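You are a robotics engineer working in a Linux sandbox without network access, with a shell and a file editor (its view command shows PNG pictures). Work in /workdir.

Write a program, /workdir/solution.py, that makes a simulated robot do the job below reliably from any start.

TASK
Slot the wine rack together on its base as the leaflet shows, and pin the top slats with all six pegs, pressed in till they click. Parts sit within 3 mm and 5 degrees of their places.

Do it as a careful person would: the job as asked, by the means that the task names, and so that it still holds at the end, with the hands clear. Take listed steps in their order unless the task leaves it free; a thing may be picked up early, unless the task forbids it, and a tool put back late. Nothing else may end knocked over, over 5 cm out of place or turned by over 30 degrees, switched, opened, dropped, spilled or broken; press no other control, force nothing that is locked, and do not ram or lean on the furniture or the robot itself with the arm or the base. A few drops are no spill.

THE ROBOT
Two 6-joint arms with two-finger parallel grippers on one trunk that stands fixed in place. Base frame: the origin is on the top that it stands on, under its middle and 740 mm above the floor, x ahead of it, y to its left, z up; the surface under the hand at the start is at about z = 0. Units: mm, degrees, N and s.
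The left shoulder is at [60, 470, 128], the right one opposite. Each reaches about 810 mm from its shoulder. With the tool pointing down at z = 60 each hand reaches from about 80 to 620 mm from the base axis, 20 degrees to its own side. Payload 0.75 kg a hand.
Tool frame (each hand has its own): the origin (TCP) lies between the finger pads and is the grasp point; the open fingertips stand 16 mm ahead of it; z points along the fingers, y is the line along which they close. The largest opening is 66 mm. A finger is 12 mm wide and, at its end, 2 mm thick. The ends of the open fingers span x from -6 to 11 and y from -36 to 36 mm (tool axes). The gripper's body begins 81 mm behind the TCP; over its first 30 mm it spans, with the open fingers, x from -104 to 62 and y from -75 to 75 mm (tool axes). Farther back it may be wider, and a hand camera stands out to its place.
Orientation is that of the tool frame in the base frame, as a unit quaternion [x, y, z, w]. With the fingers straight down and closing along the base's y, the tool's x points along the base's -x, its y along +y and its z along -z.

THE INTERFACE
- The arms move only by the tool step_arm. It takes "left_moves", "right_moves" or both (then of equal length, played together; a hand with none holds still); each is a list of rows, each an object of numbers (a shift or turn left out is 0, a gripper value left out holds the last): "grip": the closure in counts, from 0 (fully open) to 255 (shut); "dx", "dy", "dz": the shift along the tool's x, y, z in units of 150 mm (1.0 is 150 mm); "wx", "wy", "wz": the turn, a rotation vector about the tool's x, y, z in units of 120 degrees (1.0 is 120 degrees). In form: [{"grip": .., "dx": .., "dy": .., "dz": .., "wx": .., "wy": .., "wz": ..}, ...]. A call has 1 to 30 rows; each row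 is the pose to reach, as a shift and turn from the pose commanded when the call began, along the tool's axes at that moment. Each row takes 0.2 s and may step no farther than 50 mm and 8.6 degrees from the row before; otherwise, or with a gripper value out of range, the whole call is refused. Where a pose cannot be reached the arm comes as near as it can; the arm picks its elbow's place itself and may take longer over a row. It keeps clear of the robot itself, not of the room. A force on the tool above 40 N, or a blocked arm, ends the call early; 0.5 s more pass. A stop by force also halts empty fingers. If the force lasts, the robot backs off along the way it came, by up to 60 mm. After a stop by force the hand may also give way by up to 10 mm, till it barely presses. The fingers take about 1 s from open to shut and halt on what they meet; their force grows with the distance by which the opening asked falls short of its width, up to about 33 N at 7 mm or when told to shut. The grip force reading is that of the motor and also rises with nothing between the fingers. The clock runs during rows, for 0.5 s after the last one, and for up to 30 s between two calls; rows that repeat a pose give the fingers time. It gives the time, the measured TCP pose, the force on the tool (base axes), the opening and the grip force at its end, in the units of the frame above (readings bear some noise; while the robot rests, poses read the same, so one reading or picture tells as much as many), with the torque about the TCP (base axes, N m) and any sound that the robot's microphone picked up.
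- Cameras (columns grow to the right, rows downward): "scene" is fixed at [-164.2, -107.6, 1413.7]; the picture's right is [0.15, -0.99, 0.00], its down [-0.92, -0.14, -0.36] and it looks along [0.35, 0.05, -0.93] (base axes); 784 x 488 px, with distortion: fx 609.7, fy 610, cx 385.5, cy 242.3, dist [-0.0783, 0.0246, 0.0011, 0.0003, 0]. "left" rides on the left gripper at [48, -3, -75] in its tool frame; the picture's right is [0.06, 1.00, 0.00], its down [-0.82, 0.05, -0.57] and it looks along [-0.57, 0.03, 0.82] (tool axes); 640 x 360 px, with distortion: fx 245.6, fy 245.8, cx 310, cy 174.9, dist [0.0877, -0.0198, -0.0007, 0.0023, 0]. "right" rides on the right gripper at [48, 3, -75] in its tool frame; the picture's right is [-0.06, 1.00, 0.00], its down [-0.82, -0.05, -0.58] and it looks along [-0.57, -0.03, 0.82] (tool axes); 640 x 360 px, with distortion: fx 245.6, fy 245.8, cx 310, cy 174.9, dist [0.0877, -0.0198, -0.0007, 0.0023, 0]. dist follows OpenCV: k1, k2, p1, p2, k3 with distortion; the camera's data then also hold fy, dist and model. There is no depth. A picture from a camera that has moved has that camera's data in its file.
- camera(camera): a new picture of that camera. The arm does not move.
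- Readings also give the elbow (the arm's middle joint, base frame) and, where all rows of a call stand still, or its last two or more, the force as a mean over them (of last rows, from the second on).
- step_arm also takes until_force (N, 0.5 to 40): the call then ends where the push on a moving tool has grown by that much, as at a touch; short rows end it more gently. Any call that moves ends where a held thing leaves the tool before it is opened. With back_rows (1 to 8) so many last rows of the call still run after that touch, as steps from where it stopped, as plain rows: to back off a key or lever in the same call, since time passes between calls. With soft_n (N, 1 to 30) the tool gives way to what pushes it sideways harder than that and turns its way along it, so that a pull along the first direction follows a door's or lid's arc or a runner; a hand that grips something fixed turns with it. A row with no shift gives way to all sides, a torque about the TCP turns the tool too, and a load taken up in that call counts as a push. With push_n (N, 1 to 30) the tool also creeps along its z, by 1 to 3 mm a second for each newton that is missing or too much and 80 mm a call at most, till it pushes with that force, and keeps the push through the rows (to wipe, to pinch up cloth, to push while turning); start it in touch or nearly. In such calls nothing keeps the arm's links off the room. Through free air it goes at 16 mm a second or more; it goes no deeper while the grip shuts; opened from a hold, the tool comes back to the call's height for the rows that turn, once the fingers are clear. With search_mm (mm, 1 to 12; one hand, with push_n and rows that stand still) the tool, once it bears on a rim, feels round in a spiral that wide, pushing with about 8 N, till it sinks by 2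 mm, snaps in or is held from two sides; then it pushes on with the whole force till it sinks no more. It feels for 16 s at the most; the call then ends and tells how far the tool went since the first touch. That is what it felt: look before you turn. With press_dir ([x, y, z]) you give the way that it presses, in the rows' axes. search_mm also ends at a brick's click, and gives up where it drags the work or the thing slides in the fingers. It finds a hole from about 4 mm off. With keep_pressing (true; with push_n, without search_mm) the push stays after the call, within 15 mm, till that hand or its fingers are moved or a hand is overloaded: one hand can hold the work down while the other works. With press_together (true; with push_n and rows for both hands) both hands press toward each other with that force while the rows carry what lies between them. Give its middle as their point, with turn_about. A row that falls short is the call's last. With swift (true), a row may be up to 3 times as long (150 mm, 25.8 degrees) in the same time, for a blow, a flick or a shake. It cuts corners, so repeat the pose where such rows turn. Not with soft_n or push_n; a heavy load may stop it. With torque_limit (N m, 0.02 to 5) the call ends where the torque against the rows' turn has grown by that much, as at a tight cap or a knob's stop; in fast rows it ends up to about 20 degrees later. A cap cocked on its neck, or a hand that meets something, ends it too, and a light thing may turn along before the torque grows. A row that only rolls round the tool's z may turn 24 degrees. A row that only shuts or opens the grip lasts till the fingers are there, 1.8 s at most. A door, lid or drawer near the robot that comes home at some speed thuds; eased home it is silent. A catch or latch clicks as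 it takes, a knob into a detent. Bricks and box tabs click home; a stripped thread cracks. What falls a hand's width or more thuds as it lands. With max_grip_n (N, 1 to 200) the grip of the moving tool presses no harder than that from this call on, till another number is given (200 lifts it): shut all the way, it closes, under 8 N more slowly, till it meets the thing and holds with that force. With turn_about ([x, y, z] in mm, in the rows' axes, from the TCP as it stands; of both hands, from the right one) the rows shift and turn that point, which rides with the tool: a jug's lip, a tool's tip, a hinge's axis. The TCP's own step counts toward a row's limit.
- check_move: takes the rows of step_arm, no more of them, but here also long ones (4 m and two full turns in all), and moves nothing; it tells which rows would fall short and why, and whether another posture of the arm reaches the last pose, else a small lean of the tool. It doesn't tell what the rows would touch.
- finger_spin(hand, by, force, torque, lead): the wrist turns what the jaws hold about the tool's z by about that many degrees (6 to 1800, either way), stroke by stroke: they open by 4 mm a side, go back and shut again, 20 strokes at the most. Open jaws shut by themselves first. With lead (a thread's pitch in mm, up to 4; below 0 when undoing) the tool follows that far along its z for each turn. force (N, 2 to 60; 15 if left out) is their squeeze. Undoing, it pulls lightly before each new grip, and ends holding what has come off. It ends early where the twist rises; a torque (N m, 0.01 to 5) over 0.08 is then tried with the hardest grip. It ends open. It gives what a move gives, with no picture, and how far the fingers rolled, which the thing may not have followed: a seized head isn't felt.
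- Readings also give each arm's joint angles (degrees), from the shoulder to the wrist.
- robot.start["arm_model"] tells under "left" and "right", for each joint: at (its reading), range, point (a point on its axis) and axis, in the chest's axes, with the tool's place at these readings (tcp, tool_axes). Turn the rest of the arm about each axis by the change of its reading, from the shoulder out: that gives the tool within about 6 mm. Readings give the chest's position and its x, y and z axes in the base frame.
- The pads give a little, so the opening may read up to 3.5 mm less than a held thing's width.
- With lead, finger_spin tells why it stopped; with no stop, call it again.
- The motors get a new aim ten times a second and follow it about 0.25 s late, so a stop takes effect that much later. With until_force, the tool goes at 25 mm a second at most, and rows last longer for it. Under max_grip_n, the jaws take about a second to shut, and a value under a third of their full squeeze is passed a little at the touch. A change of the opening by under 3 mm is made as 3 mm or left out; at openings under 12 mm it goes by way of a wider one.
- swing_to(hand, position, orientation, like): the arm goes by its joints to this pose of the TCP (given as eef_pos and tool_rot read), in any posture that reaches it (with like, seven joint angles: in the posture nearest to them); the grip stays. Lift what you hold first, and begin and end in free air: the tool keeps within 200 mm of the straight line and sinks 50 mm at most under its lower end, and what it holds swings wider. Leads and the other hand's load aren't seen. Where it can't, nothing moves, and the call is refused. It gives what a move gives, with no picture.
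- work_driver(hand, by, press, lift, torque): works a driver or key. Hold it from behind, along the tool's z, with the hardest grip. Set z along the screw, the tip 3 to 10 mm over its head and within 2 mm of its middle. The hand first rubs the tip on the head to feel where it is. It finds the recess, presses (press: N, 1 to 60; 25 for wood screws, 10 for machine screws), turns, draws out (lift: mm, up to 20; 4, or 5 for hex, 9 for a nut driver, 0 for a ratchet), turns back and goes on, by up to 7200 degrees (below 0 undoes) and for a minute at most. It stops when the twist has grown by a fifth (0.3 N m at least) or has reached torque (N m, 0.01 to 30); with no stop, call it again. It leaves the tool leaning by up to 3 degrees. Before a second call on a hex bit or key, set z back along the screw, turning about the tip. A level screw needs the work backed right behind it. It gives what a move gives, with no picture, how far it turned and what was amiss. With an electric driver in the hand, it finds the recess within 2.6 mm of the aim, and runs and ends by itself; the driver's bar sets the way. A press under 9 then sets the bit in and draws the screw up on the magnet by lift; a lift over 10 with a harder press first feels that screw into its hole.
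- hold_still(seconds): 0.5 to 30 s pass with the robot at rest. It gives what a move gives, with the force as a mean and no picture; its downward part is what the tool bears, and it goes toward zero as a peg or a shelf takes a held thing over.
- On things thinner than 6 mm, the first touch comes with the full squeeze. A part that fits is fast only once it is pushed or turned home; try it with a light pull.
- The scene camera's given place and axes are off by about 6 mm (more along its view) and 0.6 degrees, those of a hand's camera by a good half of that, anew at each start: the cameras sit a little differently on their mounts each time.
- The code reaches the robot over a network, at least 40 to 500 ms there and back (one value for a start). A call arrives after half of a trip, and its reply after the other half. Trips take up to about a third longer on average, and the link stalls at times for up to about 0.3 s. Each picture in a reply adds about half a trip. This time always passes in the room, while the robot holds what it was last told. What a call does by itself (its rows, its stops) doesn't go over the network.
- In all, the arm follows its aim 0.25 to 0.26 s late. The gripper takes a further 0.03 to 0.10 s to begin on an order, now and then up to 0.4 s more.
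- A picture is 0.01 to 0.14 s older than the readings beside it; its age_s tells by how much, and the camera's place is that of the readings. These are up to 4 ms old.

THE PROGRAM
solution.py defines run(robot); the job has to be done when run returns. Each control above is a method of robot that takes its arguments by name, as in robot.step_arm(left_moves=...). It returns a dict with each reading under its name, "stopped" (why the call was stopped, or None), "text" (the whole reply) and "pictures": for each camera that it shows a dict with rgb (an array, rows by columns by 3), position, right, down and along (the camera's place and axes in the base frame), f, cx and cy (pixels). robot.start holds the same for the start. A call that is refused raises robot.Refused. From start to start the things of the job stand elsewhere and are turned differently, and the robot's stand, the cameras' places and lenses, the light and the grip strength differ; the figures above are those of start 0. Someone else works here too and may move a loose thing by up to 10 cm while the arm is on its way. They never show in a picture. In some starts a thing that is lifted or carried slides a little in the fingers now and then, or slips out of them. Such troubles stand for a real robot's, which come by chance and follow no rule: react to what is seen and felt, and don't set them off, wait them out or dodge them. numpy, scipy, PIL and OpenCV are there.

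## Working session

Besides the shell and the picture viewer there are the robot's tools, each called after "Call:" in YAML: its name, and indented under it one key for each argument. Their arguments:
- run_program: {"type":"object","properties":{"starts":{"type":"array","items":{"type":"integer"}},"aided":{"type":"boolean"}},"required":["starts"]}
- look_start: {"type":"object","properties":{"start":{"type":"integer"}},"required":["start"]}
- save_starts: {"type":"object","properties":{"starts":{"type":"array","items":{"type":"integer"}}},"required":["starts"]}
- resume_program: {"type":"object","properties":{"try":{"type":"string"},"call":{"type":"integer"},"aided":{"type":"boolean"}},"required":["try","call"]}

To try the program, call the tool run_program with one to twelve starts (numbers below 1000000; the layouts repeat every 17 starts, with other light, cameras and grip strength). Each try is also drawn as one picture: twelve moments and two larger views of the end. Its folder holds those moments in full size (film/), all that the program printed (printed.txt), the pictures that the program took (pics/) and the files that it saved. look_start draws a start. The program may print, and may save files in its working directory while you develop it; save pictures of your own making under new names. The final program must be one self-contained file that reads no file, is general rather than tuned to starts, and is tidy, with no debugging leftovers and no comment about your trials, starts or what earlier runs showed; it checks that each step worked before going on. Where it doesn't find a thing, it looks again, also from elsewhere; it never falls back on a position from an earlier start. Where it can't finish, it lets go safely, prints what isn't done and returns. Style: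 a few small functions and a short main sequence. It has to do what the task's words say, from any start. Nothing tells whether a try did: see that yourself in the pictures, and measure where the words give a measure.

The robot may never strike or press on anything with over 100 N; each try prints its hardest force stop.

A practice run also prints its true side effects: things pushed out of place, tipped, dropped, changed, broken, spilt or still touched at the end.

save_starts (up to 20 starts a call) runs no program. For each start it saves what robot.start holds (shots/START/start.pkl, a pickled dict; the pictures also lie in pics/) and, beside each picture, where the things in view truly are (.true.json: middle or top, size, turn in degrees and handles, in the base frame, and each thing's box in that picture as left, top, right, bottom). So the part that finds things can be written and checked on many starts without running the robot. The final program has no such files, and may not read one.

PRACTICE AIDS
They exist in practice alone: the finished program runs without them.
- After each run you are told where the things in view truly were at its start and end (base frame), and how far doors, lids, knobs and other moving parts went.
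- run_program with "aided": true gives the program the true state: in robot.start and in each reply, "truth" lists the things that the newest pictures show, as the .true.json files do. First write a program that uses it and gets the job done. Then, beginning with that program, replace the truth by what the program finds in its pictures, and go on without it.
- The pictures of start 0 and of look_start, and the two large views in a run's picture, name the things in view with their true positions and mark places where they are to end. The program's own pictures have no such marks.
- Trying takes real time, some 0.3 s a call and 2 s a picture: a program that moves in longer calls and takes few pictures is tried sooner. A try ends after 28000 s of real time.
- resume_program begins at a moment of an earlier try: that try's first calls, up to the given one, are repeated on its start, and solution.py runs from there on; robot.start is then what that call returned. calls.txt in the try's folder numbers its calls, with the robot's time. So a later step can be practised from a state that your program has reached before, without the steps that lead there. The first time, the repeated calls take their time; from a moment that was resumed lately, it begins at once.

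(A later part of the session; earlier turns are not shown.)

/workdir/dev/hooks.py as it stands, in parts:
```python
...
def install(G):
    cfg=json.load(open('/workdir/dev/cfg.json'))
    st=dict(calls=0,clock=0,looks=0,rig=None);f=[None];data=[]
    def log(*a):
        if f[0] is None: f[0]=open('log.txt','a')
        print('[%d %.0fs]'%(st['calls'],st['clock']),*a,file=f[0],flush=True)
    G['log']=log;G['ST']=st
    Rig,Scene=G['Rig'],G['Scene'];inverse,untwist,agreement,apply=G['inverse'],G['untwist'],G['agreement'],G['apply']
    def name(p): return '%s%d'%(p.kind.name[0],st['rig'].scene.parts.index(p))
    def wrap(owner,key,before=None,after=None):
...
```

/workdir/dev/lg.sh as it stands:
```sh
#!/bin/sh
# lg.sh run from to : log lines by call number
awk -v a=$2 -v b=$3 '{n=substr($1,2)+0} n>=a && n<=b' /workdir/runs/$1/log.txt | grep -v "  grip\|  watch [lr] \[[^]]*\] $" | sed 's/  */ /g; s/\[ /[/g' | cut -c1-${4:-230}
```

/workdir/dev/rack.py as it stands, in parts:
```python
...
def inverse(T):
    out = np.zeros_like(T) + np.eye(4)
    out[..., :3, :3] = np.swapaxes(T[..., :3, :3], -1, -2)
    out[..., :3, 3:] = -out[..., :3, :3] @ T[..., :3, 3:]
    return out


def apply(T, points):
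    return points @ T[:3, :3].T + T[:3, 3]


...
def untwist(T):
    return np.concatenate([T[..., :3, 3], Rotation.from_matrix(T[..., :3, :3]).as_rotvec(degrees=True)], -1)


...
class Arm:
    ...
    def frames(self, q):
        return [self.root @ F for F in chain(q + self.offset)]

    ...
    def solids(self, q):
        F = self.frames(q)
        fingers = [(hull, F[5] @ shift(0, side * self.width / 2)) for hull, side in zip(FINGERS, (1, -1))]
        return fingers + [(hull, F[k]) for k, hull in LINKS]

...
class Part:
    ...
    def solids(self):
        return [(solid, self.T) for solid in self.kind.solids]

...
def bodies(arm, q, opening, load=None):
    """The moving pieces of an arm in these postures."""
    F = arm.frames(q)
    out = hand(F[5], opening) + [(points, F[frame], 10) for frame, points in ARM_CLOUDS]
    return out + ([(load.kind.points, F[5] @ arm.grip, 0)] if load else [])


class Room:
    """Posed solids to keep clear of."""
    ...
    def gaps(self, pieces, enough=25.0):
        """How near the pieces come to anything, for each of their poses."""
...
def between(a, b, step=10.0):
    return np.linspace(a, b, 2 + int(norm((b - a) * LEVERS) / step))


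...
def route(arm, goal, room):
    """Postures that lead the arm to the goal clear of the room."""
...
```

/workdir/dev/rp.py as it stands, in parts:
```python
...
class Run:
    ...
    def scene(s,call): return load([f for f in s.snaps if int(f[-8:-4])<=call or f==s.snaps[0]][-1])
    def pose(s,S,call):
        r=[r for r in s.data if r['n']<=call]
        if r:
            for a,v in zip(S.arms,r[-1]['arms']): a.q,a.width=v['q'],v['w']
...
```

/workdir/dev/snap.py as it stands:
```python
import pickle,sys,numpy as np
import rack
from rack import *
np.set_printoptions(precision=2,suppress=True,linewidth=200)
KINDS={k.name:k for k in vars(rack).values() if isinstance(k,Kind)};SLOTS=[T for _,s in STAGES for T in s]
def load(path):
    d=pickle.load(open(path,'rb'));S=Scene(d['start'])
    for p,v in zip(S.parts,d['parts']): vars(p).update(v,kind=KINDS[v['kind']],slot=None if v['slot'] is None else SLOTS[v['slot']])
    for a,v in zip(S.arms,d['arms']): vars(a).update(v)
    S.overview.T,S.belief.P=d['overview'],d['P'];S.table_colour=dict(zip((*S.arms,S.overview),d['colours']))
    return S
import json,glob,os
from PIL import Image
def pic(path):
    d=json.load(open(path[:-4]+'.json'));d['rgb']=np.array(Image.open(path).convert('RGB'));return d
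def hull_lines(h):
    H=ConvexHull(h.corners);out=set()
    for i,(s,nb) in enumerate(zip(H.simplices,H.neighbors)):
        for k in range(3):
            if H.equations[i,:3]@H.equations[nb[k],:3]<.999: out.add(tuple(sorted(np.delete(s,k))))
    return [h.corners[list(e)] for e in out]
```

```bash
cd /workdir; ls runs/022_start47; dev/lg.sh 022_start47 255 330 260
```

```text
calls.txt
data.pkl
film
film.png
log.txt
ov
pics
printed.txt
snap
solution.py
[255 520s] straight r d [-1.6 12.4 -48.2] err [0.5 -0.1 0.7] [0.2 0.1 0.1] F [1.1 0.6 2.2] CONTACT
[257 523s] straight r d [0. 0. 30.] err [-1.1 -1.2 -3.9] [-0.4 0.2 0.3] F [0.6 -1.4 -5.3] 
[259 530s] travel r [360.7 -45.5 250.4] err [-0.9 -0.7 -0.4]
[264 540s] look r:0.77 l:0.67 | b0 [-0. -0.2 0. ] 0.44/52 ; d5 [0.2 0. 0.4] 0.77/331 ; r9 [-0. -0.3 -0. ] 0.49/93 ; l13 [-0.1 0.8 0. ] 0.40/32 ; inhand [-0.2 0.3 -0. 0.4 0.1 -0.2] ; feet [0.8 0.2 30.8 0.8 -0.6 30.9]
[265 544s] straight r d [0.7 -0.7 -14.8] err [0.1 0.4 -1.3] [0.2 0.2 0.1] F [5.1 10. 3.3] 
[267 544s] look r:0.79 l:0.68 | b0 [-0.1 -0. -0. ] 0.39/52 ; d5 [0.6 0.1 -0.1] 0.78/311 ; r9 [-0.1 -0. -0. ] 0.46/92 ; inhand [-0.5 0.5 0.3 0.3 -0. -0.3] ; feet [-0.6 -0.2 14.5 -0.6 -0.4 14.8]
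[268 547s] straight r d [-0.7 -0.5 -2.6] err [0.8 0.5 -0.5] [-0. -0.1 -0.1] F [5.2 8.8 2.7] 
[269 549s] straight r d [-0.8 -0.5 0.5] err [-1.1 -1.9 0. ] [0.1 0.1 -0. ] F [-0.3 0.4 -4. ] 
[270 550s] straight r d [1.1 1.9 -0. ] err [-0.4 -2.1 0.5] [0.1 -0. 0.1] F [-2.6 -8.1 -2.5] 
[271 552s] straight r d [0.4 2.1 -0.5] err [-0.5 0. -1.9] [0.4 0.1 0. ] F [-3.8 -9.1 -5.2] 
[272 553s] straight r d [0.5 -0. 1.9] err [0.1 -0.1 -1.2] [0.2 0.1 0.1] F [-0.7 -0.8 -4.7] 
[273 556s] straight r d [-0.1 0.1 -12.3] err [-0.1 0.3 3.4] [-0.4 -0.1 0. ] F [4.6 8. 2.8] CONTACT
[275 556s] look r:0.76 l:0.67 | b0 [-0. 0.2 0. ] 0.45/62 ; d5 [-0.2 -0.4 -0. ] 0.78/290 ; r9 [-0. 0.2 0. ] 0.50/94 ; inhand [-0.3 0.2 0.2 0.6 0.1 -0.4] ; feet [0.2 0.1 1.8 0.2 0.4 1.9]
[277 562s] straight r d [-13.2 0.2 47.6] err [-0.4 0.1 0.1] [-0.3 -0.1 -0.1] F [-3.9 -8.9 -5.6] 
[279 562s] look r:0.80 l:0.66 | b0 [-0. -0. 0.] 0.43/53 ; d5 [0.1 0.2 -1.9] 0.75/391 ; feet [-0. 0.2 -0.1 -0. 0.3 -0. ]
[279 562s] CARRY right d4 [400.1 -163.3 38. ] -> [176.2 -14.4 38. ] relay cost 7.7 lean 0/0 at [-3.2 -0. 59. ] cpu 33
[281 572s] travel l [273.4 436.8 313.1] err [0.2 1.2 0.7]
[283 578s] travel r [401. -166.4 111. ] err [1. 0.1 2. ]
[285 578s] look r:0.86 s:0.77 | 
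[286 582s] straight r d [-0.9 -0. -51.4] err [1.4 -0. 0.4] [-0.1 -0.2 0. ] F [1. 1.2 2.4] CONTACT
[287 584s] straight r d [-1.4 0. -0.9] err [0.7 0.2 0.1] [-0.1 -0.2 0. ] F [4.6 4.4 0.1] CONTACT
[289 587s] straight r d [0. 0. 30.] err [-0.7 -0.7 -3.7] [0.4 -0.3 -0.5] F [-0.5 -1. -4.8] 
[291 597s] travel r [178.2 -11.5 90.5] err [-0.1 0.4 1.7]
[292 597s] chase d4
[292 597s] PRINT Trying again, as the drilled board cannot be made out
[292 597s] RECOVER
[294 600s] travel r [177.9 -12.6 127.3] err [-0.4 -0.7 -2.7]
[296 604s] travel r [185.6 -46.8 88.9] err [0.8 0.8 0. ]
[297 604s] look | d4 [5.9 9.7 29.7] 0.00/0 ; inhand [-20.6 -0.9 -26. 0.7 27.3 -0.8]
[298 609s] straight r d [-4.8 -6.1 -56.1] err [2.8 7.6 24.6] [-0.4 -3.3 0. ] F [0.7 -3.4 18.5] 
[299 611s] straight r d [-2.8 -7.6 -24.6] err [3. 7.9 24.2] [-0.6 -3.7 0. ] F [-1.6 -7.5 29.7] 
[300 613s] straight r d [-3. -7.9 -24.2] err [2.8 8. 24.1] [-0.7 -3.6 0. ] F [1.3 -6.1 27.6] 
[301 615s] straight r d [-2.8 -8. -24.1] err [2.8 8. 24.1] [-0.7 -3.6 -0. ] F [1.4 -3.6 28.6] 
[302 617s] straight r d [-2.8 -8. -24.1] err [2.7 8.1 24.3] [-0.9 -3.6 -0. ] F [0.7 -4.5 27.6] 
[303 621s] straight r d [-2.7 -8.1 -31.3] err [2.9 8.5 29.2] [-0.5 -4.1 0.3] F [-0.1 -8.1 30.2] CONTACT
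[305 625s] straight r d [-6.8 -15.5 46. ] err [-2.5 -2.4 -5.2] [-0.1 1.2 -0. ] F [0.1 5. -1.6] 
[306 625s] chase d4
[306 625s] look r:0.47 | d4 LOST(0.23/181)
[307 630s] travel r [267. -435.7 309.5] err [-1.2 0.6 -3.3]
[310 630s] find d4?
[316 646s] find d4?
[317 657s] travel l [273.8 435.4 311.7] err [0.5 -0.3 -0.7]
[318 661s] travel r [268.5 -436.1 311.4] err [0.2 0.3 -1.5]
[323 669s] find d4?
[324 682s] travel l [273.7 435.6 312.4] err [0.4 -0.1 0.1]
[325 685s] travel r [268.3 -435.4 310.8] err [-0.1 1. -2.1]
[330 693s] find d4?
```

```bash
cd /workdir; dev/lg.sh 022_start52 95 160 260; cat dev/rp.py
```

```text
[96 190s] straight l d [16.7 21.1 38.9] err [-0.6 0. -1. ] [0. -0.2 0. ] F [3.5 -3.8 -2.3] 
[97 190s] look l:0.88 | p18 [4.1 -2.4 0.1] 0.90/77
[97 190s] CARRY left p19 [530.8 182. 6.5] -> [135.6 99.7 6.5] relay cost 8.7 lean 10/10 at [-9.6 -0. 35.7] cpu 25
[100 201s] travel l [534.3 190.8 69.1] err [0. 1.4 0.8]
[102 201s] look l:0.81 s:0.82 | 
[103 204s] straight l d [2.8 4.3 -49.9] err [0.5 0. 0.4] [-0.1 -0.2 -0.3] F [1. -0.5 1.8] CONTACT
[105 208s] straight l d [0. 0. 30.] err [-0.1 -0.6 -1.1] [-0. -0.1 -0. ] F [-0.3 -0.5 -3. ] 
[107 214s] travel l [145.7 88. 48.6] err [1. 0.5 0.2]
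[108 216s] straight l d [-1. -0.5 -23.2] err [-0.9 -0.1 1.1] [-0.1 0. -0.1] F [0.2 -0.9 2.4] 
[109 218s] straight l d [0.9 0.1 -8.1] err [-0.4 -0.6 0.9] [-0.1 0. 0.1] F [0.2 0.3 2. ] CONTACT
[111 221s] straight l d [-4.1 5.1 49.4] err [-0.8 -0.1 -0.9] [0.2 -0.1 -0. ] F [0.4 0.4 -2.8] 
[112 221s] look l:0.80 | 
[112 221s] CARRY left r7 [431.9 399. 28. ] -> [311. 134.1 47.8] slot cost 2.3 lean 0/0 at [-3.2 -0. 39. ] cpu 25
[114 227s] travel l [432.1 396.4 89.4] err [-0.4 0.5 0.4]
[116 227s] look l:0.94 s:0.82 | 
[117 230s] straight l d [0.6 -0.7 -49.9] err [0.6 -0.9 0.4] [0.2 0.2 0. ] F [1.3 -0.7 2.2] CONTACT
[119 233s] straight l d [0. 0. 30.] err [-0.3 -0.2 -1.4] [0.1 -0. 0.3] F [1.7 -0.1 -3.9] 
[120 236s] STOP stopped in row 6 (left hand): the held thing left the tool; the commanded pose is now the measured one clock: 235.7
[120 236s] TEXT ['stopped in row 6 (left hand): the held thing left the tool; the commanded pose is now the measured one']
[120 236s] PRINT Trying again, as the arm was stopped: stopped in row 6 (left hand): the held thing left the tool; the commanded pose is now the measured one
[120 236s] RECOVER
[123 240s] straight l d [-1.6 -0.3 50. ] err [-0.3 -0.2 6.4] [-1. -0.3 0.1] F [0.8 0.5 -3.4] 
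[125 243s] travel l [271.5 433.9 310.3] err [1.8 0. -0.7]
[128 243s] find r7?
[135 259s] find r7?
[136 268s] travel l [269.9 433.2 309.4] err [0.3 -0.8 -1.2]
[137 272s] travel r [269.1 -448.7 310.5] err [0.6 -0.2 0.3]
[143 280s] find r7?
[144 290s] travel l [269.9 433.7 309.5] err [0.3 -0.3 -0.9]
[146 296s] travel r [269.7 -448.2 308.8] err [1.2 0.1 -0.7]
[152 304s] find r7?
[153 314s] travel l [269.2 433.9 308.4] err [-0.3 -0.2 -2. ]
[155 320s] travel r [270.2 -447.2 310.2] err [1.6 0.9 1.1]
import os;os.environ['OMP_NUM_THREADS']=os.environ['OPENBLAS_NUM_THREADS']='1'
from snap import *
import time
np.set_printoptions(precision=1,suppress=True,linewidth=200)
class Run:
    def __init__(s,name):
        s.dir='/workdir/runs/'+name
        cams=[int(l.split()[0]) for l in open(s.dir+'/calls.txt') if l.split()[-1]=='camera']
        files=sorted((f for f in glob.glob(s.dir+'/pics/*.png') if '/000_' not in f),key=lambda f:int(f.split('/')[-1].split('_')[0]))
        s.pics=dict(zip(cams[-len(files):],files));s.data=pickle.load(open(s.dir+'/data.pkl','rb'));s.snaps=sorted(glob.glob(s.dir+'/snap/*.pkl'))
    def scene(s,call): return load([f for f in s.snaps if int(f[-8:-4])<=call or f==s.snaps[0]][-1])
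    def pose(s,S,call):
        r=[r for r in s.data if r['n']<=call]
        if r:
            for a,v in zip(S.arms,r[-1]['arms']): a.q,a.width=v['q'],v['w']
    def sights(s,S,a,b):
        own={o.name:o for o in (*S.arms,S.overview)};out=[]
        for n,f in s.pics.items():
            if a<=n<=b:
                s.pose(S,n);out.append(Sight(own[f[:-4].split('_')[-1]],pic(f),S.arms));out[-1].n=n
                if S.table_colour: out[-1].classify(S.table_colour[out[-1].owner])
        return out
    def survey(s):
        S=Scene(pickle.load(open(s.snaps[0],'rb'))['start']);sights=s.sights(S,1,39);S.learn_colours(sights);return S,sights
def draw(s,traces,k=2):
    im=np.clip(s.image,0,255).astype(np.uint8)[...,::-1];im=cv2.resize(im,None,fx=k,fy=k,interpolation=cv2.INTER_CUBIC)
    for t in traces:
        if t.sight is s and t.part.T is not None:
            t.place();e,c=t.match(1)
            for u,a,b in zip(t.at,e,c): cv2.circle(im,tuple(np.round(u*k+(k-1)/2).astype(int)),1,(0,255,0) if abs(a)<1 and b>.15 else (255,0,0),-1)
    return im
def crops(sights,point,traces=(),r=30,k=4,cols=6,classes=True):
    ims=[]
    for s in sights:
        u=s.project(np.array(point,float))
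        if s.shows(u) and apply(inverse(s.T),np.array(point,float))[2]>20:
            def cut(im,k): return cv2.getRectSubPix(im,(2*r*k,2*r*k),tuple(u*k))
            a=cut(draw(s,traces,k),k);cv2.putText(a,'%s %s'%(s.owner.name,getattr(s,'n','')),(3,12),0,.45,(0,255,255))
            if classes: a=np.vstack([a,cut(cv2.resize(np.uint8(s.classes[...,::-1]*255),None,fx=k,fy=k),k)[r*k//2:-r*k//2]])
            ims.append(a)
    while len(ims)%cols: ims.append(ims[0]*0)
    cv2.imwrite('/tmp/p.png',np.vstack([np.hstack(ims[i:i+cols]) for i in range(0,len(ims),cols)]))
def name(S,p): return '%s%d'%(p.kind.name[0],S.parts.index(p))
```

View /workdir/runs/022_start47/film.png

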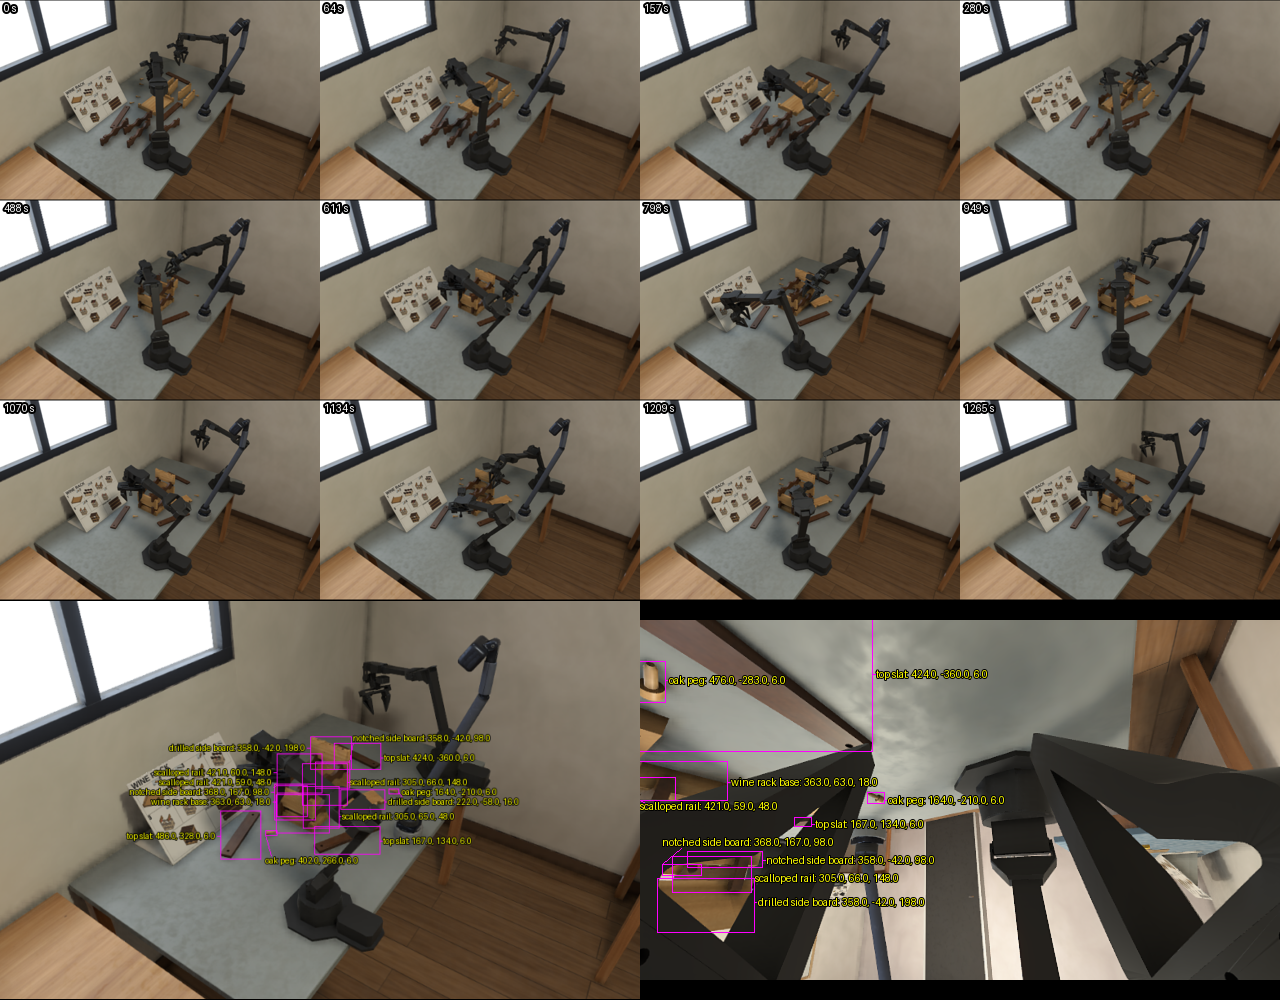

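```bash
cd /workdir; ls runs/022_start47/ov | tail -12; ls runs/022_start47/pics | sed -n 150,190p; for r in runs/022_*; do echo $r; grep -c CARRY $r/log.txt; grep "PRINT\|MISSING" $r/log.txt | cut -c1-150; done
```

```text
0254_scene.jpg
0264_left.jpg
0264_right.jpg
0267_left.jpg
0267_right.jpg
0275_left.jpg
0275_right.jpg
0279_left.jpg
0279_right.jpg
0285_right.jpg
0285_scene.jpg
0306_right.jpg
226_right.png
227_left.json
227_left.png
233_left.json
233_left.png
234_scene.json
234_scene.png
244_left.json
244_left.png
245_right.json
245_right.png
247_left.json
247_left.png
248_right.json
248_right.png
251_left.json
251_left.png
252_right.json
252_right.png
255_left.json
255_left.png
256_right.json
256_right.png
262_left.json
262_left.png
263_scene.json
263_scene.png
271_left.json
271_left.png
272_right.json
272_right.png
275_left.json
275_left.png
276_right.json
276_right.png
279_left.json
279_left.png
280_right.json
280_right.png
283_left.json
283_left.png
runs/022_start47
11
[292 597s] PRINT Trying again, as the drilled board cannot be made out
[368 831s] MISSING ['d4']
[431 1048s] MISSING ['d4']
[431 1048s] PRINT Trying again, as no drilled board can be got at
[496 1263s] MISSING ['d4']
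runs/022_start48
25
[44 85s] PRINT Trying again, as the base cannot be made out
[53 102s] PRINT Trying again, as something has been moved
[806 1510s] PRINT The rack is built and pinned.
runs/022_start49
21
[471 762s] PRINT Trying again, as the peg has not clicked
[525 859s] PRINT Trying again, as the peg has not clicked
[688 1144s] PRINT Trying again, as the peg has not clicked
[715 1197s] PRINT The rack is built and pinned.
runs/022_start50
22
[692 1150s] PRINT The rack is built and pinned.
runs/022_start52
11
[120 236s] PRINT Trying again, as the arm was stopped: stopped in row 6 (left hand): the held thing left the tool; the commanded pose is now the measu
[193 434s] MISSING ['r7']
[380 845s] MISSING ['r7']
[380 845s] PRINT Trying again, as no rail can be got at
[447 1051s] MISSING ['r7']
runs/022_start53
20
[603 982s] PRINT Trying again, as the peg has not clicked
[675 1113s] PRINT The rack is built and pinned.
runs/022_start55
25
[652 1102s] PRINT Trying again, as out of reach of the right arm
[769 1324s] PRINT The rack is built and pinned.
runs/022_start56
25
[77 141s] PRINT Trying again, as the arm was stopped: stopped in row 10 (right hand): the held thing left the tool; the commanded pose is now the meas
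[368 605s] PRINT Trying again, as the arm was stopped: stopped in row 5 (right hand): the held thing left the tool; the commanded pose is now the meas
[559 933s] PRINT Trying again, as the peg has not clicked
[578 971s] PRINT Trying again, as the peg has not clicked
[778 1332s] PRINT The rack is built and pinned.
runs/022_start57
12
[90 193s] MISSING ['p19']
[340 654s] PRINT Trying again, as the arm was stopped: stopped in row 15 (right hand): the held thing left the tool; the commanded pose is now the mea
[401 790s] MISSING ['p19']
[503 997s] MISSING ['p19']
runs/022_start58
22
[299 473s] PRINT Trying again, as something has been moved
[307 486s] PRINT Trying again, as something has been moved
[356 560s] PRINT Trying again, as the slat has not stayed in its place
[388 610s] PRINT Trying again, as the slat has not stayed in its place
[401 636s] PRINT Trying again, as no way for the left arm
[438 692s] PRINT Trying again, as the slat has not stayed in its place
[470 742s] PRINT Trying again, as the slat has not stayed in its place
[482 768s] PRINT Trying again, as no way for the left arm
[517 821s] PRINT Trying again, as the slat has not stayed in its place
[530 848s] PRINT Trying again, as no way for the left arm
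[565 902s] PRINT Trying again, as the slat has not stayed in its place
[575 922s] PRINT Not in place: slat, slat, slat, peg, peg, peg, peg, peg, peg
runs/022_start59
20
[470 770s] PRINT Trying again, as the peg has not clicked
[534 888s] PRINT Trying again, as the peg has not clicked
[712 1208s] PRINT The rack is built and pinned.
runs/022_start60
14
[224 472s] MISSING ['r6']
[236 502s] PRINT Trying again, as no room for the left arm
[255 534s] PRINT Trying again, as no room for the left arm
[277 574s] PRINT Trying again, as no room for the left arm
[299 614s] PRINT Trying again, as no room for the left arm
[322 651s] PRINT Trying again, as no room for the left arm
[342 683s] PRINT Trying again, as no room for the left arm
[363 724s] PRINT Trying again, as no room for the left arm
[384 763s] PRINT Trying again, as no room for the left arm
[405 797s] PRINT Trying again, as no room for the left arm
[410 807s] PRINT Giving up, as the rail cannot be made out
[415 819s] PRINT Not in place: notched board, drilled board, drilled board, rail, rail, rail, slat, slat, slat, peg, peg, peg, peg, peg, peg
```

```bash
cd /workdir/dev; cat > /tmp/m.py <<'E'
import sys
sys.path.insert(0,'/workdir/dev')
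from rp import *
R=Run(sys.argv[1]);ims=[]
for n in map(int,sys.argv[2:]):
    k=min(R.pics,key=lambda c:abs(c-n));im=cv2.imread(R.pics[k]);im=cv2.resize(im,(640,int(im.shape[0]*640/im.shape[1])))
    im=cv2.copyMakeBorder(im,0,400-im.shape[0],0,0,0);cv2.putText(im,'%d %s'%(k,R.pics[k].split('_')[-1]),(5,20),0,.7,(0,255,255),2);ims.append(im)
while len(ims)%2: ims.append(ims[0]*0)
cv2.imwrite('/tmp/p.png',np.vstack([np.hstack(ims[i:i+2]) for i in range(0,len(ims),2)]))
E
cp /tmp/m.py pm.py; python3 pm.py 022_start47 284 292 297 306 308 315
```

```text
(no output)
```

View /tmp/p.png

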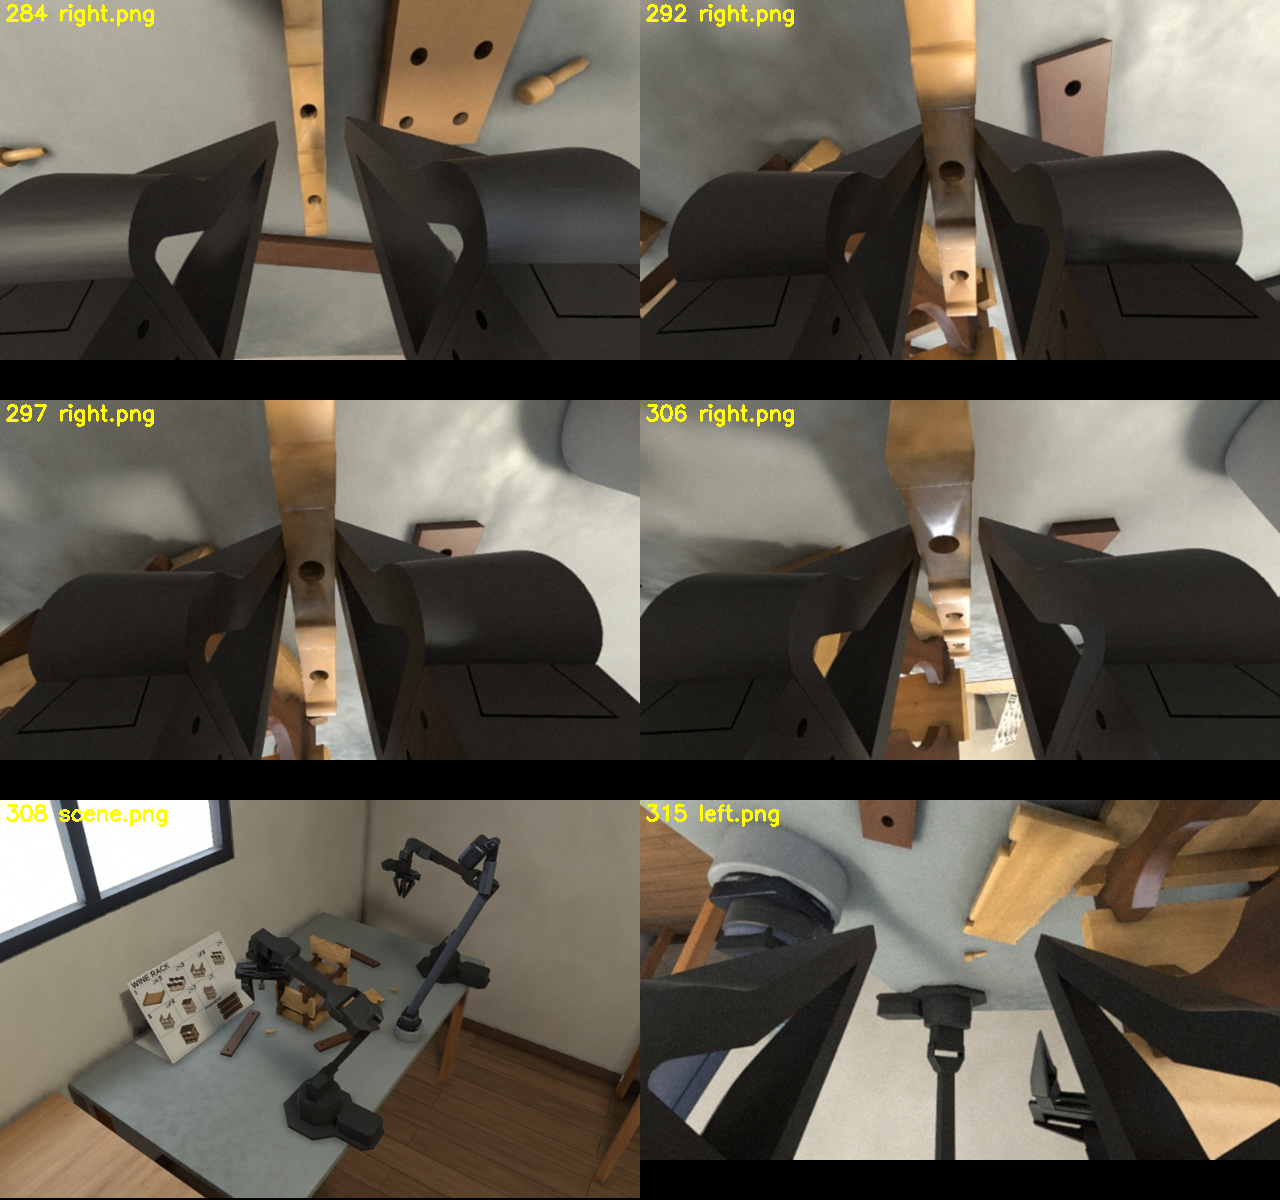

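```bash
cd /workdir; grep -B0 "left the tool" runs/0*/log.txt | grep STOP | cut -c1-90; dev/lg.sh 022_start58 255 335 250
```

```text
runs/022_start52/log.txt:[120 236s] STOP stopped in row 6 (left hand): the held thing left
runs/022_start56/log.txt:[77 141s] STOP stopped in row 10 (right hand): the held thing lef
runs/022_start56/log.txt:[368 605s] STOP stopped in row 5 (right hand): the held thing lef
runs/022_start57/log.txt:[340 654s] STOP stopped in row 15 (right hand): the held thing le
[256 396s] look r:0.88 s:0.80 | 
[257 399s] straight r d [-0.5 -0.8 -50. ] err [0.4 0.2 1.4] [-0.2 0.2 -0.1] F [0.5 0.5 2.5] CONTACT
[259 402s] straight r d [0. 0. 30.] err [-0.4 -0.3 -2.6] [0.3 -0.2 -0. ] F [0.8 0.3 -4.3] 
[261 411s] travel r [173.3 -61.9 91.3] err [-0. 1.5 1.9]
[262 411s] look r:0.79 | d4 [-1.1 1.6 0.2] 0.66/125 ; inhand [-2. 0.2 0.1 -0.2 -0.6 -0.2]
[263 413s] straight r d [1. -2.9 -25.9] err [0.4 0.2 0.8] [0.3 -0. -0.2] F [0.3 -1. 1.7] 
[264 415s] straight r d [-0.4 -0.2 -7.8] err [0.3 -0.8 1.2] [-0.1 -0.2 -0. ] F [-0.1 0.6 3.3] CONTACT
[266 418s] straight r d [-0.3 0.3 50. ] err [-0.6 -1. -1.3] [-0.1 0. -0.1] F [-0.1 0.6 -3.6] 
[267 418s] look r:0.79 | d4 [0.7 -1.9 -0. ] 0.74/163
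[267 418s] CARRY left d4 [175.4 -67.9 38. ] -> [372.9 131.8 198. ] slot cost 2.6 lean 10/10 at [3.2 0. 59.6] cpu 35
[268 422s] travel r [271.5 -439.6 309.7] err [0.4 -0.4 -0.7]
[271 430s] travel l [172.9 -65.3 109.2] err [-1. -0.4 0.2]
[273 430s] look l:0.85 s:0.77 | 
[274 432s] straight l d [4. -5.4 -49.3] err [0.3 -0.6 0.2] [0.1 -0.3 0.1] F [0.3 -1.2 2.5] CONTACT
[276 435s] straight l d [0. 0. 30.] err [0.6 0. -3.9] [-0.3 0.5 -0.2] F [-0.3 0.7 -2.5] 
[277 439s] travel l [377.1 130.2 248. ] err [0.3 -1.4 -2.3]
[282 448s] look l:0.73 r:0.77 | d4 [-0.1 0.4 -0.1] 0.62/309 ; r9 [0.3 0.2 -0. ] 0.49/77 ; inhand [1.1 0.2 0.5 -0.7 0.3 0.1] ; feet [-0.2 0. 25.1 -0.2 0.5 25.6]
[283 450s] straight l d [-0.4 0.8 -9.3] err [0.3 -0.3 0.6] [-0.2 0.1 -0. ] F [4.2 -5.6 1.4] 
[285 450s] look l:0.75 r:0.77 | d4 [-0.1 -0. 0.2] 0.65/305 ; inhand [1.2 0.2 0.3 -0.6 0.2 0.2] ; feet [0.1 0.4 16.9 0.1 0.3 16.8]
[286 452s] straight l d [0.1 0.4 -4.8] err [0.2 0.5 0.8] [-0.1 -0.2 0.1] F [4.8 -6.2 1.4] 
[287 454s] straight l d [-0.2 -0.5 -14.3] err [-0.4 1. 1.5] [-0.1 -0.1 0.2] F [3.9 -4.2 2.7] CONTACT
[289 454s] look l:0.71 r:0.75 | d4 [0.5 0.2 -0.3] 0.60/284 ; inhand [0.7 0.1 0.7 -1.3 0.4 0.2] ; feet [0. -1.5 -0.5 0. -1.6 -0.2]
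[291 457s] straight l d [-6.8 0.2 49.4] err [-0.1 0.5 0.8] [0.1 -0.1 -0.1] F [-3.6 5.2 -3.7] 
[293 457s] look l:0.80 r:0.77 | feet [0.1 -0.9 -0.4 0.1 -0.9 -0.1]
[293 457s] CARRY left s10 [447.2 328.2 6. ] -> [318.8 26.2 238.9] slot cost 3.1 lean 20/20 at [2.5 -0. 20.3] cpu 38
[295 467s] travel r [270.8 -440.4 309.7] err [-0.3 -1.2 -0.9]
[297 473s] travel l [448.5 342.7 70.7] err [0.5 -0.9 2.8]
[299 473s] chase s10
[299 473s] look l:0.44 s:0.75 | s10 [-4.3 11.6 -0. ] 0.01/161
[299 473s] PRINT Trying again, as something has been moved
[299 473s] RECOVER
[300 475s] travel l [447.3 343.3 130.3] err [-1.2 0.6 0.3]
[302 478s] travel l [276.7 443.2 312. ] err [1. -0.5 -0. ]
[303 479s] CARRY left s10 [442.9 339.8 6. ] -> [318.8 26.1 238.9] slot cost 3.1 lean 20/20 at [-2.5 0. 20.3] cpu 39
[305 486s] travel l [441.5 325.3 66.5] err [-0.4 0.9 -1.5]
[307 486s] chase s10
[307 486s] look l:0.24 s:0.75 | s10 [-37.9 20.9 -0. ] 0.23/166
[307 486s] PRINT Trying again, as something has been moved
[307 486s] RECOVER
[308 488s] travel l [440.7 325. 131.7] err [-0.9 -0.3 1.7]
[311 496s] travel l [275.9 443.7 312.8] err [0.2 -0. 0.7]
[312 497s] CARRY left s11 [175.4 59. 6. ] -> [318.7 26.1 238.9] slot cost 3.2 lean 20/20 at [2.5 -0. 20.3] cpu 39
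[313 501s] travel l [169.5 73.4 68.6] err [0.6 0.4 0.7]
[315 501s] look l:0.82 s:0.80 | 
[316 504s] straight l d [5.1 -12.4 -47.8] err [-0.3 -0.1 -0.8] [0. 0.2 0.1] F [-1.8 4.2 0.6] CONTACT
[318 507s] straight l d [0. 0. 30.] err [0.2 1. -2.6] [-0.2 0.5 -0.1] F [0.5 0.7 -3.5] 
[319 510s] travel l [318.4 27.7 282.7] err [-0.4 0.1 -1.1]
[322 514s] look l:0.72 r:0.79 | s11 [0.6 0.1 0.5] 0.95/239 ; inhand [0.7 0.5 -0.5 0.2 -0.2 -0.2] ; feet [-0.6 -0.3 29.7 -0.6 -1.3 29.5]
[323 516s] straight l d [-0.7 0.5 -13.6] err [0.2 -0.6 0.1] [-0.1 -0.1 0.2] F [4.6 -6.5 2.9] 
[325 516s] look l:0.73 r:0.78 | s11 [0.1 0.2 -0.4] 0.91/224 ; inhand [1. 0.5 -0.2 0. -0.2 -0.2] ; feet [-0.8 -0.2 16.1 -0.8 -0.5 15.5]
[326 518s] straight l d [-0.1 0.6 -3.8] err [-0.5 0.1 -1. ] [-0. -0.1 0.2] F [4.7 -6.6 3.2] 
[327 520s] straight l d [0.5 -0.1 -12.5] err [-0.1 -0.6 1.3] [0.1 0. 0.3] F [4.9 -6.4 3.2] CONTACT
[329 520s] look l:0.74 r:0.78 | s11 [0.4 -0.3 0.3] 0.94/191 ; inhand [0.6 0.9 -0.4 0.2 -0.1 -0.3] ; feet [-1. 0.1 0. -1. -0.8 0.3]
[331 524s] straight l d [-0.3 13. 47.7] err [-0.3 0.4 -1.4] [0. -0. -0.1] F [-3.6 5.9 -5.3] 
[333 524s] look l:0.76 r:0.79 | feet [-0.8 0. -0.2 -0.8 -0.7 -0.2]
[333 524s] CARRY left s10 [405. 360.7 6. ] -> [430.8 28. 239. ] slot cost 3.7 lean 30/30 at [-10.8 -0. 17.4] cpu 40
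[334 528s] travel r [271. -437.7 311.5] err [0.1 1.5 0.8]
[335 532s] travel l [403.9 329.8 64.1] err [1.5 -1.2 1.8]
```

```bash
cd /workdir; dev/lg.sh 022_start58 335 372 250; cd dev; python3 pm.py 022_start58 296 298 306 336 343 350
```

```text
[335 532s] travel l [403.9 329.8 64.1] err [1.5 -1.2 1.8]
[337 532s] look l:0.52 s:0.79 | 
[338 534s] straight l d [0.4 19.9 -46.2] err [0.1 -0.1 0.1] [0.1 0.1 0. ] F [0.7 -1.2 2. ] CONTACT
[340 538s] straight l d [0. 0. 30.] err [-0. 0.7 -1.8] [0.3 0.4 -0.2] F [-0.3 -0.7 -4.9] 
[342 547s] travel l [430.7 39.1 281.7] err [-0.1 0.2 1.1]
[345 551s] chase s11
[345 551s] look l:0.54 r:0.41 | d4 [-0.6 -0.3 0. ] 0.03/138 ; s10 [0.9 -5.1 -0.7] 0.75/212 ; s11 [-2.7 -14.4 -16.5] 0.05/171 ; inhand [5.6 -0.8 3.3 -0.4 -4.6 -0.3] ; feet [-4.4 -0.5 21.9 -5. -1.5 37.6]
[346 553s] straight l d [-1.2 6.2 -15. ] err [-0.4 -0.3 0.2] [0.2 -0.2 -0.1] F [6.7 -6.3 1.7] 
[348 553s] look l:0.71 r:0.52 | d4 [-0.4 -0.1 0. ] 0.05/164 ; s10 [-0.1 -0.4 0.2] 0.74/209 ; inhand [6. -0.6 3.4 -0.3 -4.4 -0.3] ; feet [-0.4 0.1 16.2 -0.4 0.3 16.4]
[349 555s] straight l d [0.3 0.6 -4.4] err [-0. -0.5 0.4] [-0. 0.1 0.2] F [7. -5.9 2. ] 
[350 557s] straight l d [0. 0.5 -13.9] err [0. -0.4 1.9] [0.1 0.3 0.1] F [5.5 -4.4 2. ] CONTACT
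[352 557s] look l:0.76 r:0.52 | d4 [-0. -0. 0.] 0.05/135 ; s10 [0.1 -0.9 -0.1] 0.73/217 ; inhand [6.7 -0.7 4.1 -0.2 -4.6 -0.3] ; feet [-1.2 -0.2 0.7 -1.2 -0.2 0.1]
[354 560s] straight l d [-0.7 21.6 43.2] err [-1.2 0.5 2.4] [-0.2 0.3 -0.2] F [-0.6 0. -3.2] 
[356 560s] chase s10
[356 560s] look l:0.46 r:0.28 | b0 [0.2 0.1 -0. ] 0.38/27 ; d4 [0.2 0.1 0. ] 0.05/189 ; s10 [0.5 -33. -16.1] 0.07/323 ; feet [-32.5 -0.3 10.6 -39.1 0.6 -41.7]
[356 560s] PRINT Trying again, as the slat has not stayed in its place
[356 560s] RECOVER
[359 569s] travel l [275.1 443. 312. ] err [-0.6 -0.9 -0.2]
[361 573s] travel r [271.4 -440.1 311. ] err [0.7 -0.9 0.3]
[361 573s] CARRY right s12 [377.8 -365.7 6. ] -> [374.6 26.7 239. ] slot cost 3.8 lean 30/30 at [10.8 0. 17.4] cpu 41
[363 578s] travel r [408.3 -365.4 63.9] err [0.8 1. 1.6]
[365 578s] look r:0.99 s:0.72 | d4 [0.2 0.1 0. ] 0.13/91
[366 581s] straight r d [-19.3 -0.5 -46. ] err [-0.6 -0.8 -1.3] [-0.1 -0.1 0. ] F [1. -0.6 1.9] CONTACT
[368 584s] straight r d [0. 0. 30.] err [-1.3 -0.3 -3.7] [0.1 0.4 -0.1] F [0.8 0.9 -4.3] 
[370 590s] travel r [375.5 16.4 281.7] err [0.5 -0.4 2.2]
```

View /tmp/p.png

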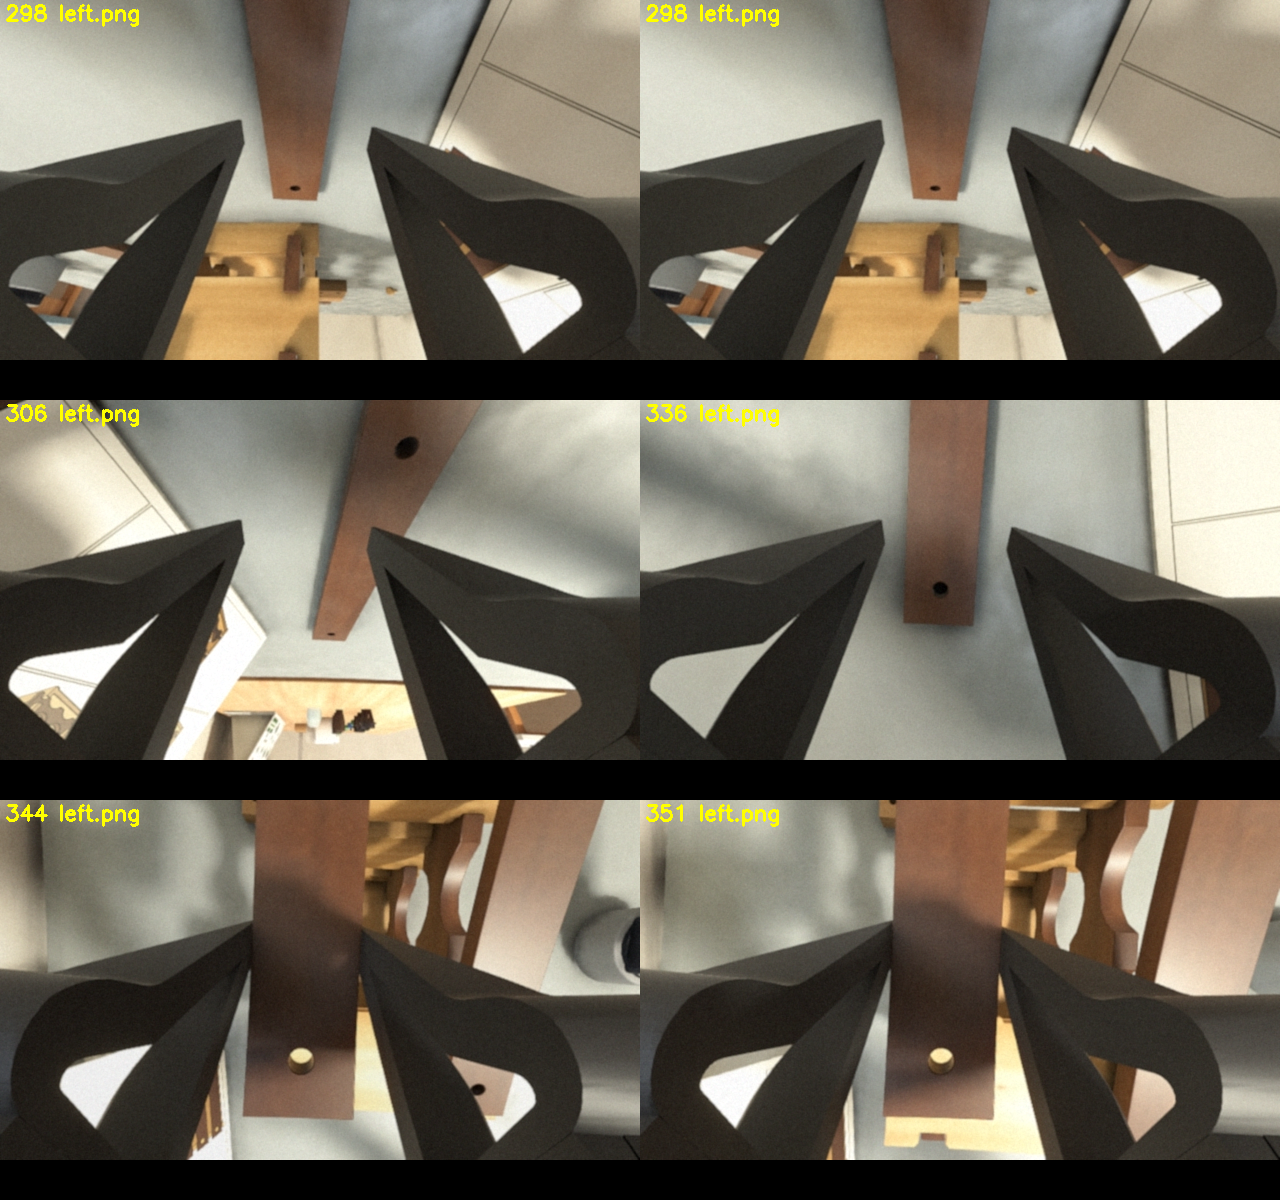

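```bash
cd /workdir/dev; sed -n 338,346p ../runs/022_start58/calls.txt | cut -c1-300; cat snap.py; cat > t58.py <<'E'
from rp import *
R=Run('022_start58');S=R.scene(333);R.pose(S,338);arm=S.arms[0];p=S.parts[10]
arm.load,arm.grip=p,inverse(arm.pose())@p.T
print(untwist(arm.grip))
R.pose(S,340);q0=arm.q;R.pose(S,342);q1=arm.q;R.pose(S,340)
room=S.room(arm,S.solids(),S.arms[1].q)
way=route(arm,q1,room);print(way)
q=np.vstack([between(a,b,25) for a,b in zip(way,way[1:])])
B=bodies(arm,q,arm.width,arm.load);F=arm.frames(q)[5]
rack=Room([s for p in S.rack() for s in p.solids()])
for f,g,h in zip(F,rack.gaps(B[-1:],60.),rack.gaps(B[:-1],60.)): print(f[:3,3],apply(f@arm.grip,np.array([[-125,0,0],[125,0,0.]])).ravel(),'%.0f %.0f'%(g,h))
for r in R.data:
    if 337<r['n']<344: print(r['n'],r['arms'][0]['F'],r['arms'][0]['w'],r['arms'][0]['q']-r['arms'][0]['c'])
E
python3 t58.py
```

```text
338 534.3 s step_arm
339 535.8 s step_arm
340 537.6 s step_arm
341 542.5 s step_arm
342 547.1 s step_arm
343 550.9 s step_arm
344 551.0 s camera
345 551.1 s camera
346 553.1 s step_arm
import pickle,sys,numpy as np
import rack
from rack import *
np.set_printoptions(precision=2,suppress=True,linewidth=200)
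KINDS={k.name:k for k in vars(rack).values() if isinstance(k,Kind)};SLOTS=[T for _,s in STAGES for T in s]
def load(path):
    d=pickle.load(open(path,'rb'));S=Scene(d['start'])
    for p,v in zip(S.parts,d['parts']): vars(p).update(v,kind=KINDS[v['kind']],slot=None if v['slot'] is None else SLOTS[v['slot']])
    for a,v in zip(S.arms,d['arms']): vars(a).update(v)
    S.overview.T,S.belief.P=d['overview'],d['P'];S.table_colour=dict(zip((*S.arms,S.overview),d['colours']))
    return S
import json,glob,os
from PIL import Image
def pic(path):
    d=json.load(open(path[:-4]+'.json'));d['rgb']=np.array(Image.open(path).convert('RGB'));return d
def hull_lines(h):
    H=ConvexHull(h.corners);out=set()
    for i,(s,nb) in enumerate(zip(H.simplices,H.neighbors)):
        for k in range(3):
            if H.equations[i,:3]@H.equations[nb[k],:3]<.999: out.add(tuple(sorted(np.delete(s,k))))
    return [h.corners[list(e)] for e in out]
[  0.5  -0.3  21.2 173.7   0.2  46.8]
[[ -32.3   19.2  106.1   24.9   73.3   47.4]
 [ -27.4   19.5   89.3   15.1   87.7   16.2]
 [ -31.8    4.6   56.1   -0.7   87.6  -28.4]
 [ -40.7   32.7   36.4  -24.3   89.9 -137.4]]
[404.4 350.1  45.6] [394.5 236.7  27.  415.3 485.8  28.3] 60 32
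[408.8 348.3  53.3] [410.2 234.2  36.2 407.7 484.2  34.2] 60 32
[413.  346.5  61.1] [425.5 232.8  45.8 400.  481.5  39.7] 60 29
[417.  344.7  69. ] [440.4 232.5  55.9 392.4 477.6  45.2] 60 28
[420.7 343.   77.1] [454.7 233.3  66.5 384.9 472.8  50.5] 60 28
[424.3 341.4  85.3] [468.4 235.1  77.3 377.6 467.   55.8] 60 29
[427.7 339.8  93.8] [481.4 237.8  88.5 370.7 460.3  61.2] 60 31
[430.8 338.2 102.3] [493.6 241.5  99.9 364.1 452.7  66.6] 60 37
[433.8 336.8 111.1] [505.  246.  111.5 358.1 444.5  72.1] 60 51
[433.8 336.8 111.1] [505.  246.  111.5 358.1 444.5  72.1] 60 51
[441.  326.  127.3] [516.5 239.2 136.2 362.7 427.9  79. ] 60 47
[447.4 315.5 144.5] [526.4 233.2 161.9 367.3 410.9  86.8] 60 48
[452.9 305.3 162.5] [534.7 228.2 188.4 371.8 393.6  95.7] 60 54
[457.5 295.5 181.3] [541.4 224.1 215.6 376.1 376.2 105.8] 60 57
[461.2 286.1 200.9] [546.4 220.9 243.3 380.2 358.5 117. ] 60 51
[463.8 277.2 221.2] [549.7 218.7 271.4 384.  340.8 129.5] 60 60
[465.4 268.8 242.2] [551.3 217.5 299.6 387.3 323.1 143.3] 60 60
[465.9 260.9 263.8] [551.3 217.3 327.9 390.1 305.6 158.5] 60 60
[465.4 253.7 285.8] [549.7 218.  356.  392.3 288.3 174.9] 60 60
[463.7 247.1 308.4] [546.5 219.6 383.8 393.7 271.3 192.8] 60 60
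[460.8 241.2 331.3] [541.8 222.2 411.2 394.3 254.7 212. ] 60 60
[456.8 236.  354.5] [535.6 225.7 438.1 394.  238.7 232.5] 60 60
[451.6 231.5 377.9] [528.1 230.  464.3 392.6 223.4 254.2] 55 60
[445.2 227.8 401.5] [519.1 235.2 489.7 390.2 208.9 277.2] 51 60
[445.2 227.8 401.5] [519.1 235.2 489.7 390.2 208.9 277.2] 51 60
[446.8 216.6 395.7] [524.1 234.4 479.5 387.6 186.4 275.6] 45 60
[448.2 205.5 389.7] [527.9 233.4 468.3 385.5 164.2 274.8] 39 60
[449.2 194.3 383.7] [530.5 232.1 456.2 384.  142.4 274.6] 35 60
[450.  183.3 377.5] [532.  230.5 443.4 383.1 121.1 275. ] 35 60
[450.4 172.2 371.2] [532.2 228.5 430.  382.8 100.4 275.8] 31 60
[450.6 161.3 364.8] [531.2 226.  416.  383.2  80.2 276.9] 32 60
[450.5 150.5 358.3] [528.8 223.1 401.8 384.3  60.8 278.1] 33 60
[450.  139.7 351.8] [525.2 219.6 387.4 386.1  42.1 279.4] 35 60
[449.3 129.  345.1] [520.4 215.6 372.9 388.6  24.2 280.6] 36 60
[448.4 118.5 338.3] [514.3 211.  358.6 391.8   7.2 281.4] 37 60
[447.1 108.1 331.5] [507.  205.8 344.5 395.5  -9.  281.9] 39 60
[445.6  97.8 324.6] [498.7 200.  330.8 399.8 -24.3 281.8] 40 60
[443.8  87.6 317.6] [489.3 193.6 317.6 404.5 -38.7 281. ] 42 60
[441.7  77.6 310.5] [479.  186.6 305.1 409.6 -52.2 279.5] 41 57
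[439.3  67.7 303.4] [467.9 179.  293.3 415.  -64.8 277.1] 37 56
[436.7  58.  296.2] [456.1 170.9 282.4 420.5 -76.4 273.7] 35 58
[433.8  48.5 289. ] [443.7 162.2 272.5 426.1 -87.2 269.3] 31 56
[430.7  39.1 281.7] [430.8 153.  263.5 431.7 -97.  263.8] 28 52
338 [0.7, -1.2, 2.0] 49.2 [-0.3  0.2 -0.1 -0.2  0.3  0.1]
339 [1.3, -4.8, 11.0] 39.2 [-0.3  0.3 -0.1 -0.2  0.2  0.1]
340 [-0.3, -0.7, -4.9] 39.2 [-0.   2.3  0.6  0.2 -0.1 -0.5]
341 [0.3, 0.4, -2.4] 39.2 [-0.   2.   0.9  0.2  0.4  0.2]
342 [2.1, -0.9, 1.6] 39.2 [ 0.1  0.3  0.9  0.4 -0.3  0.5]
343 [-2.4, 2.6, -2.2] 39.2 [ 0.1  0.3  1.1  0.5 -0.5  0.4]
```

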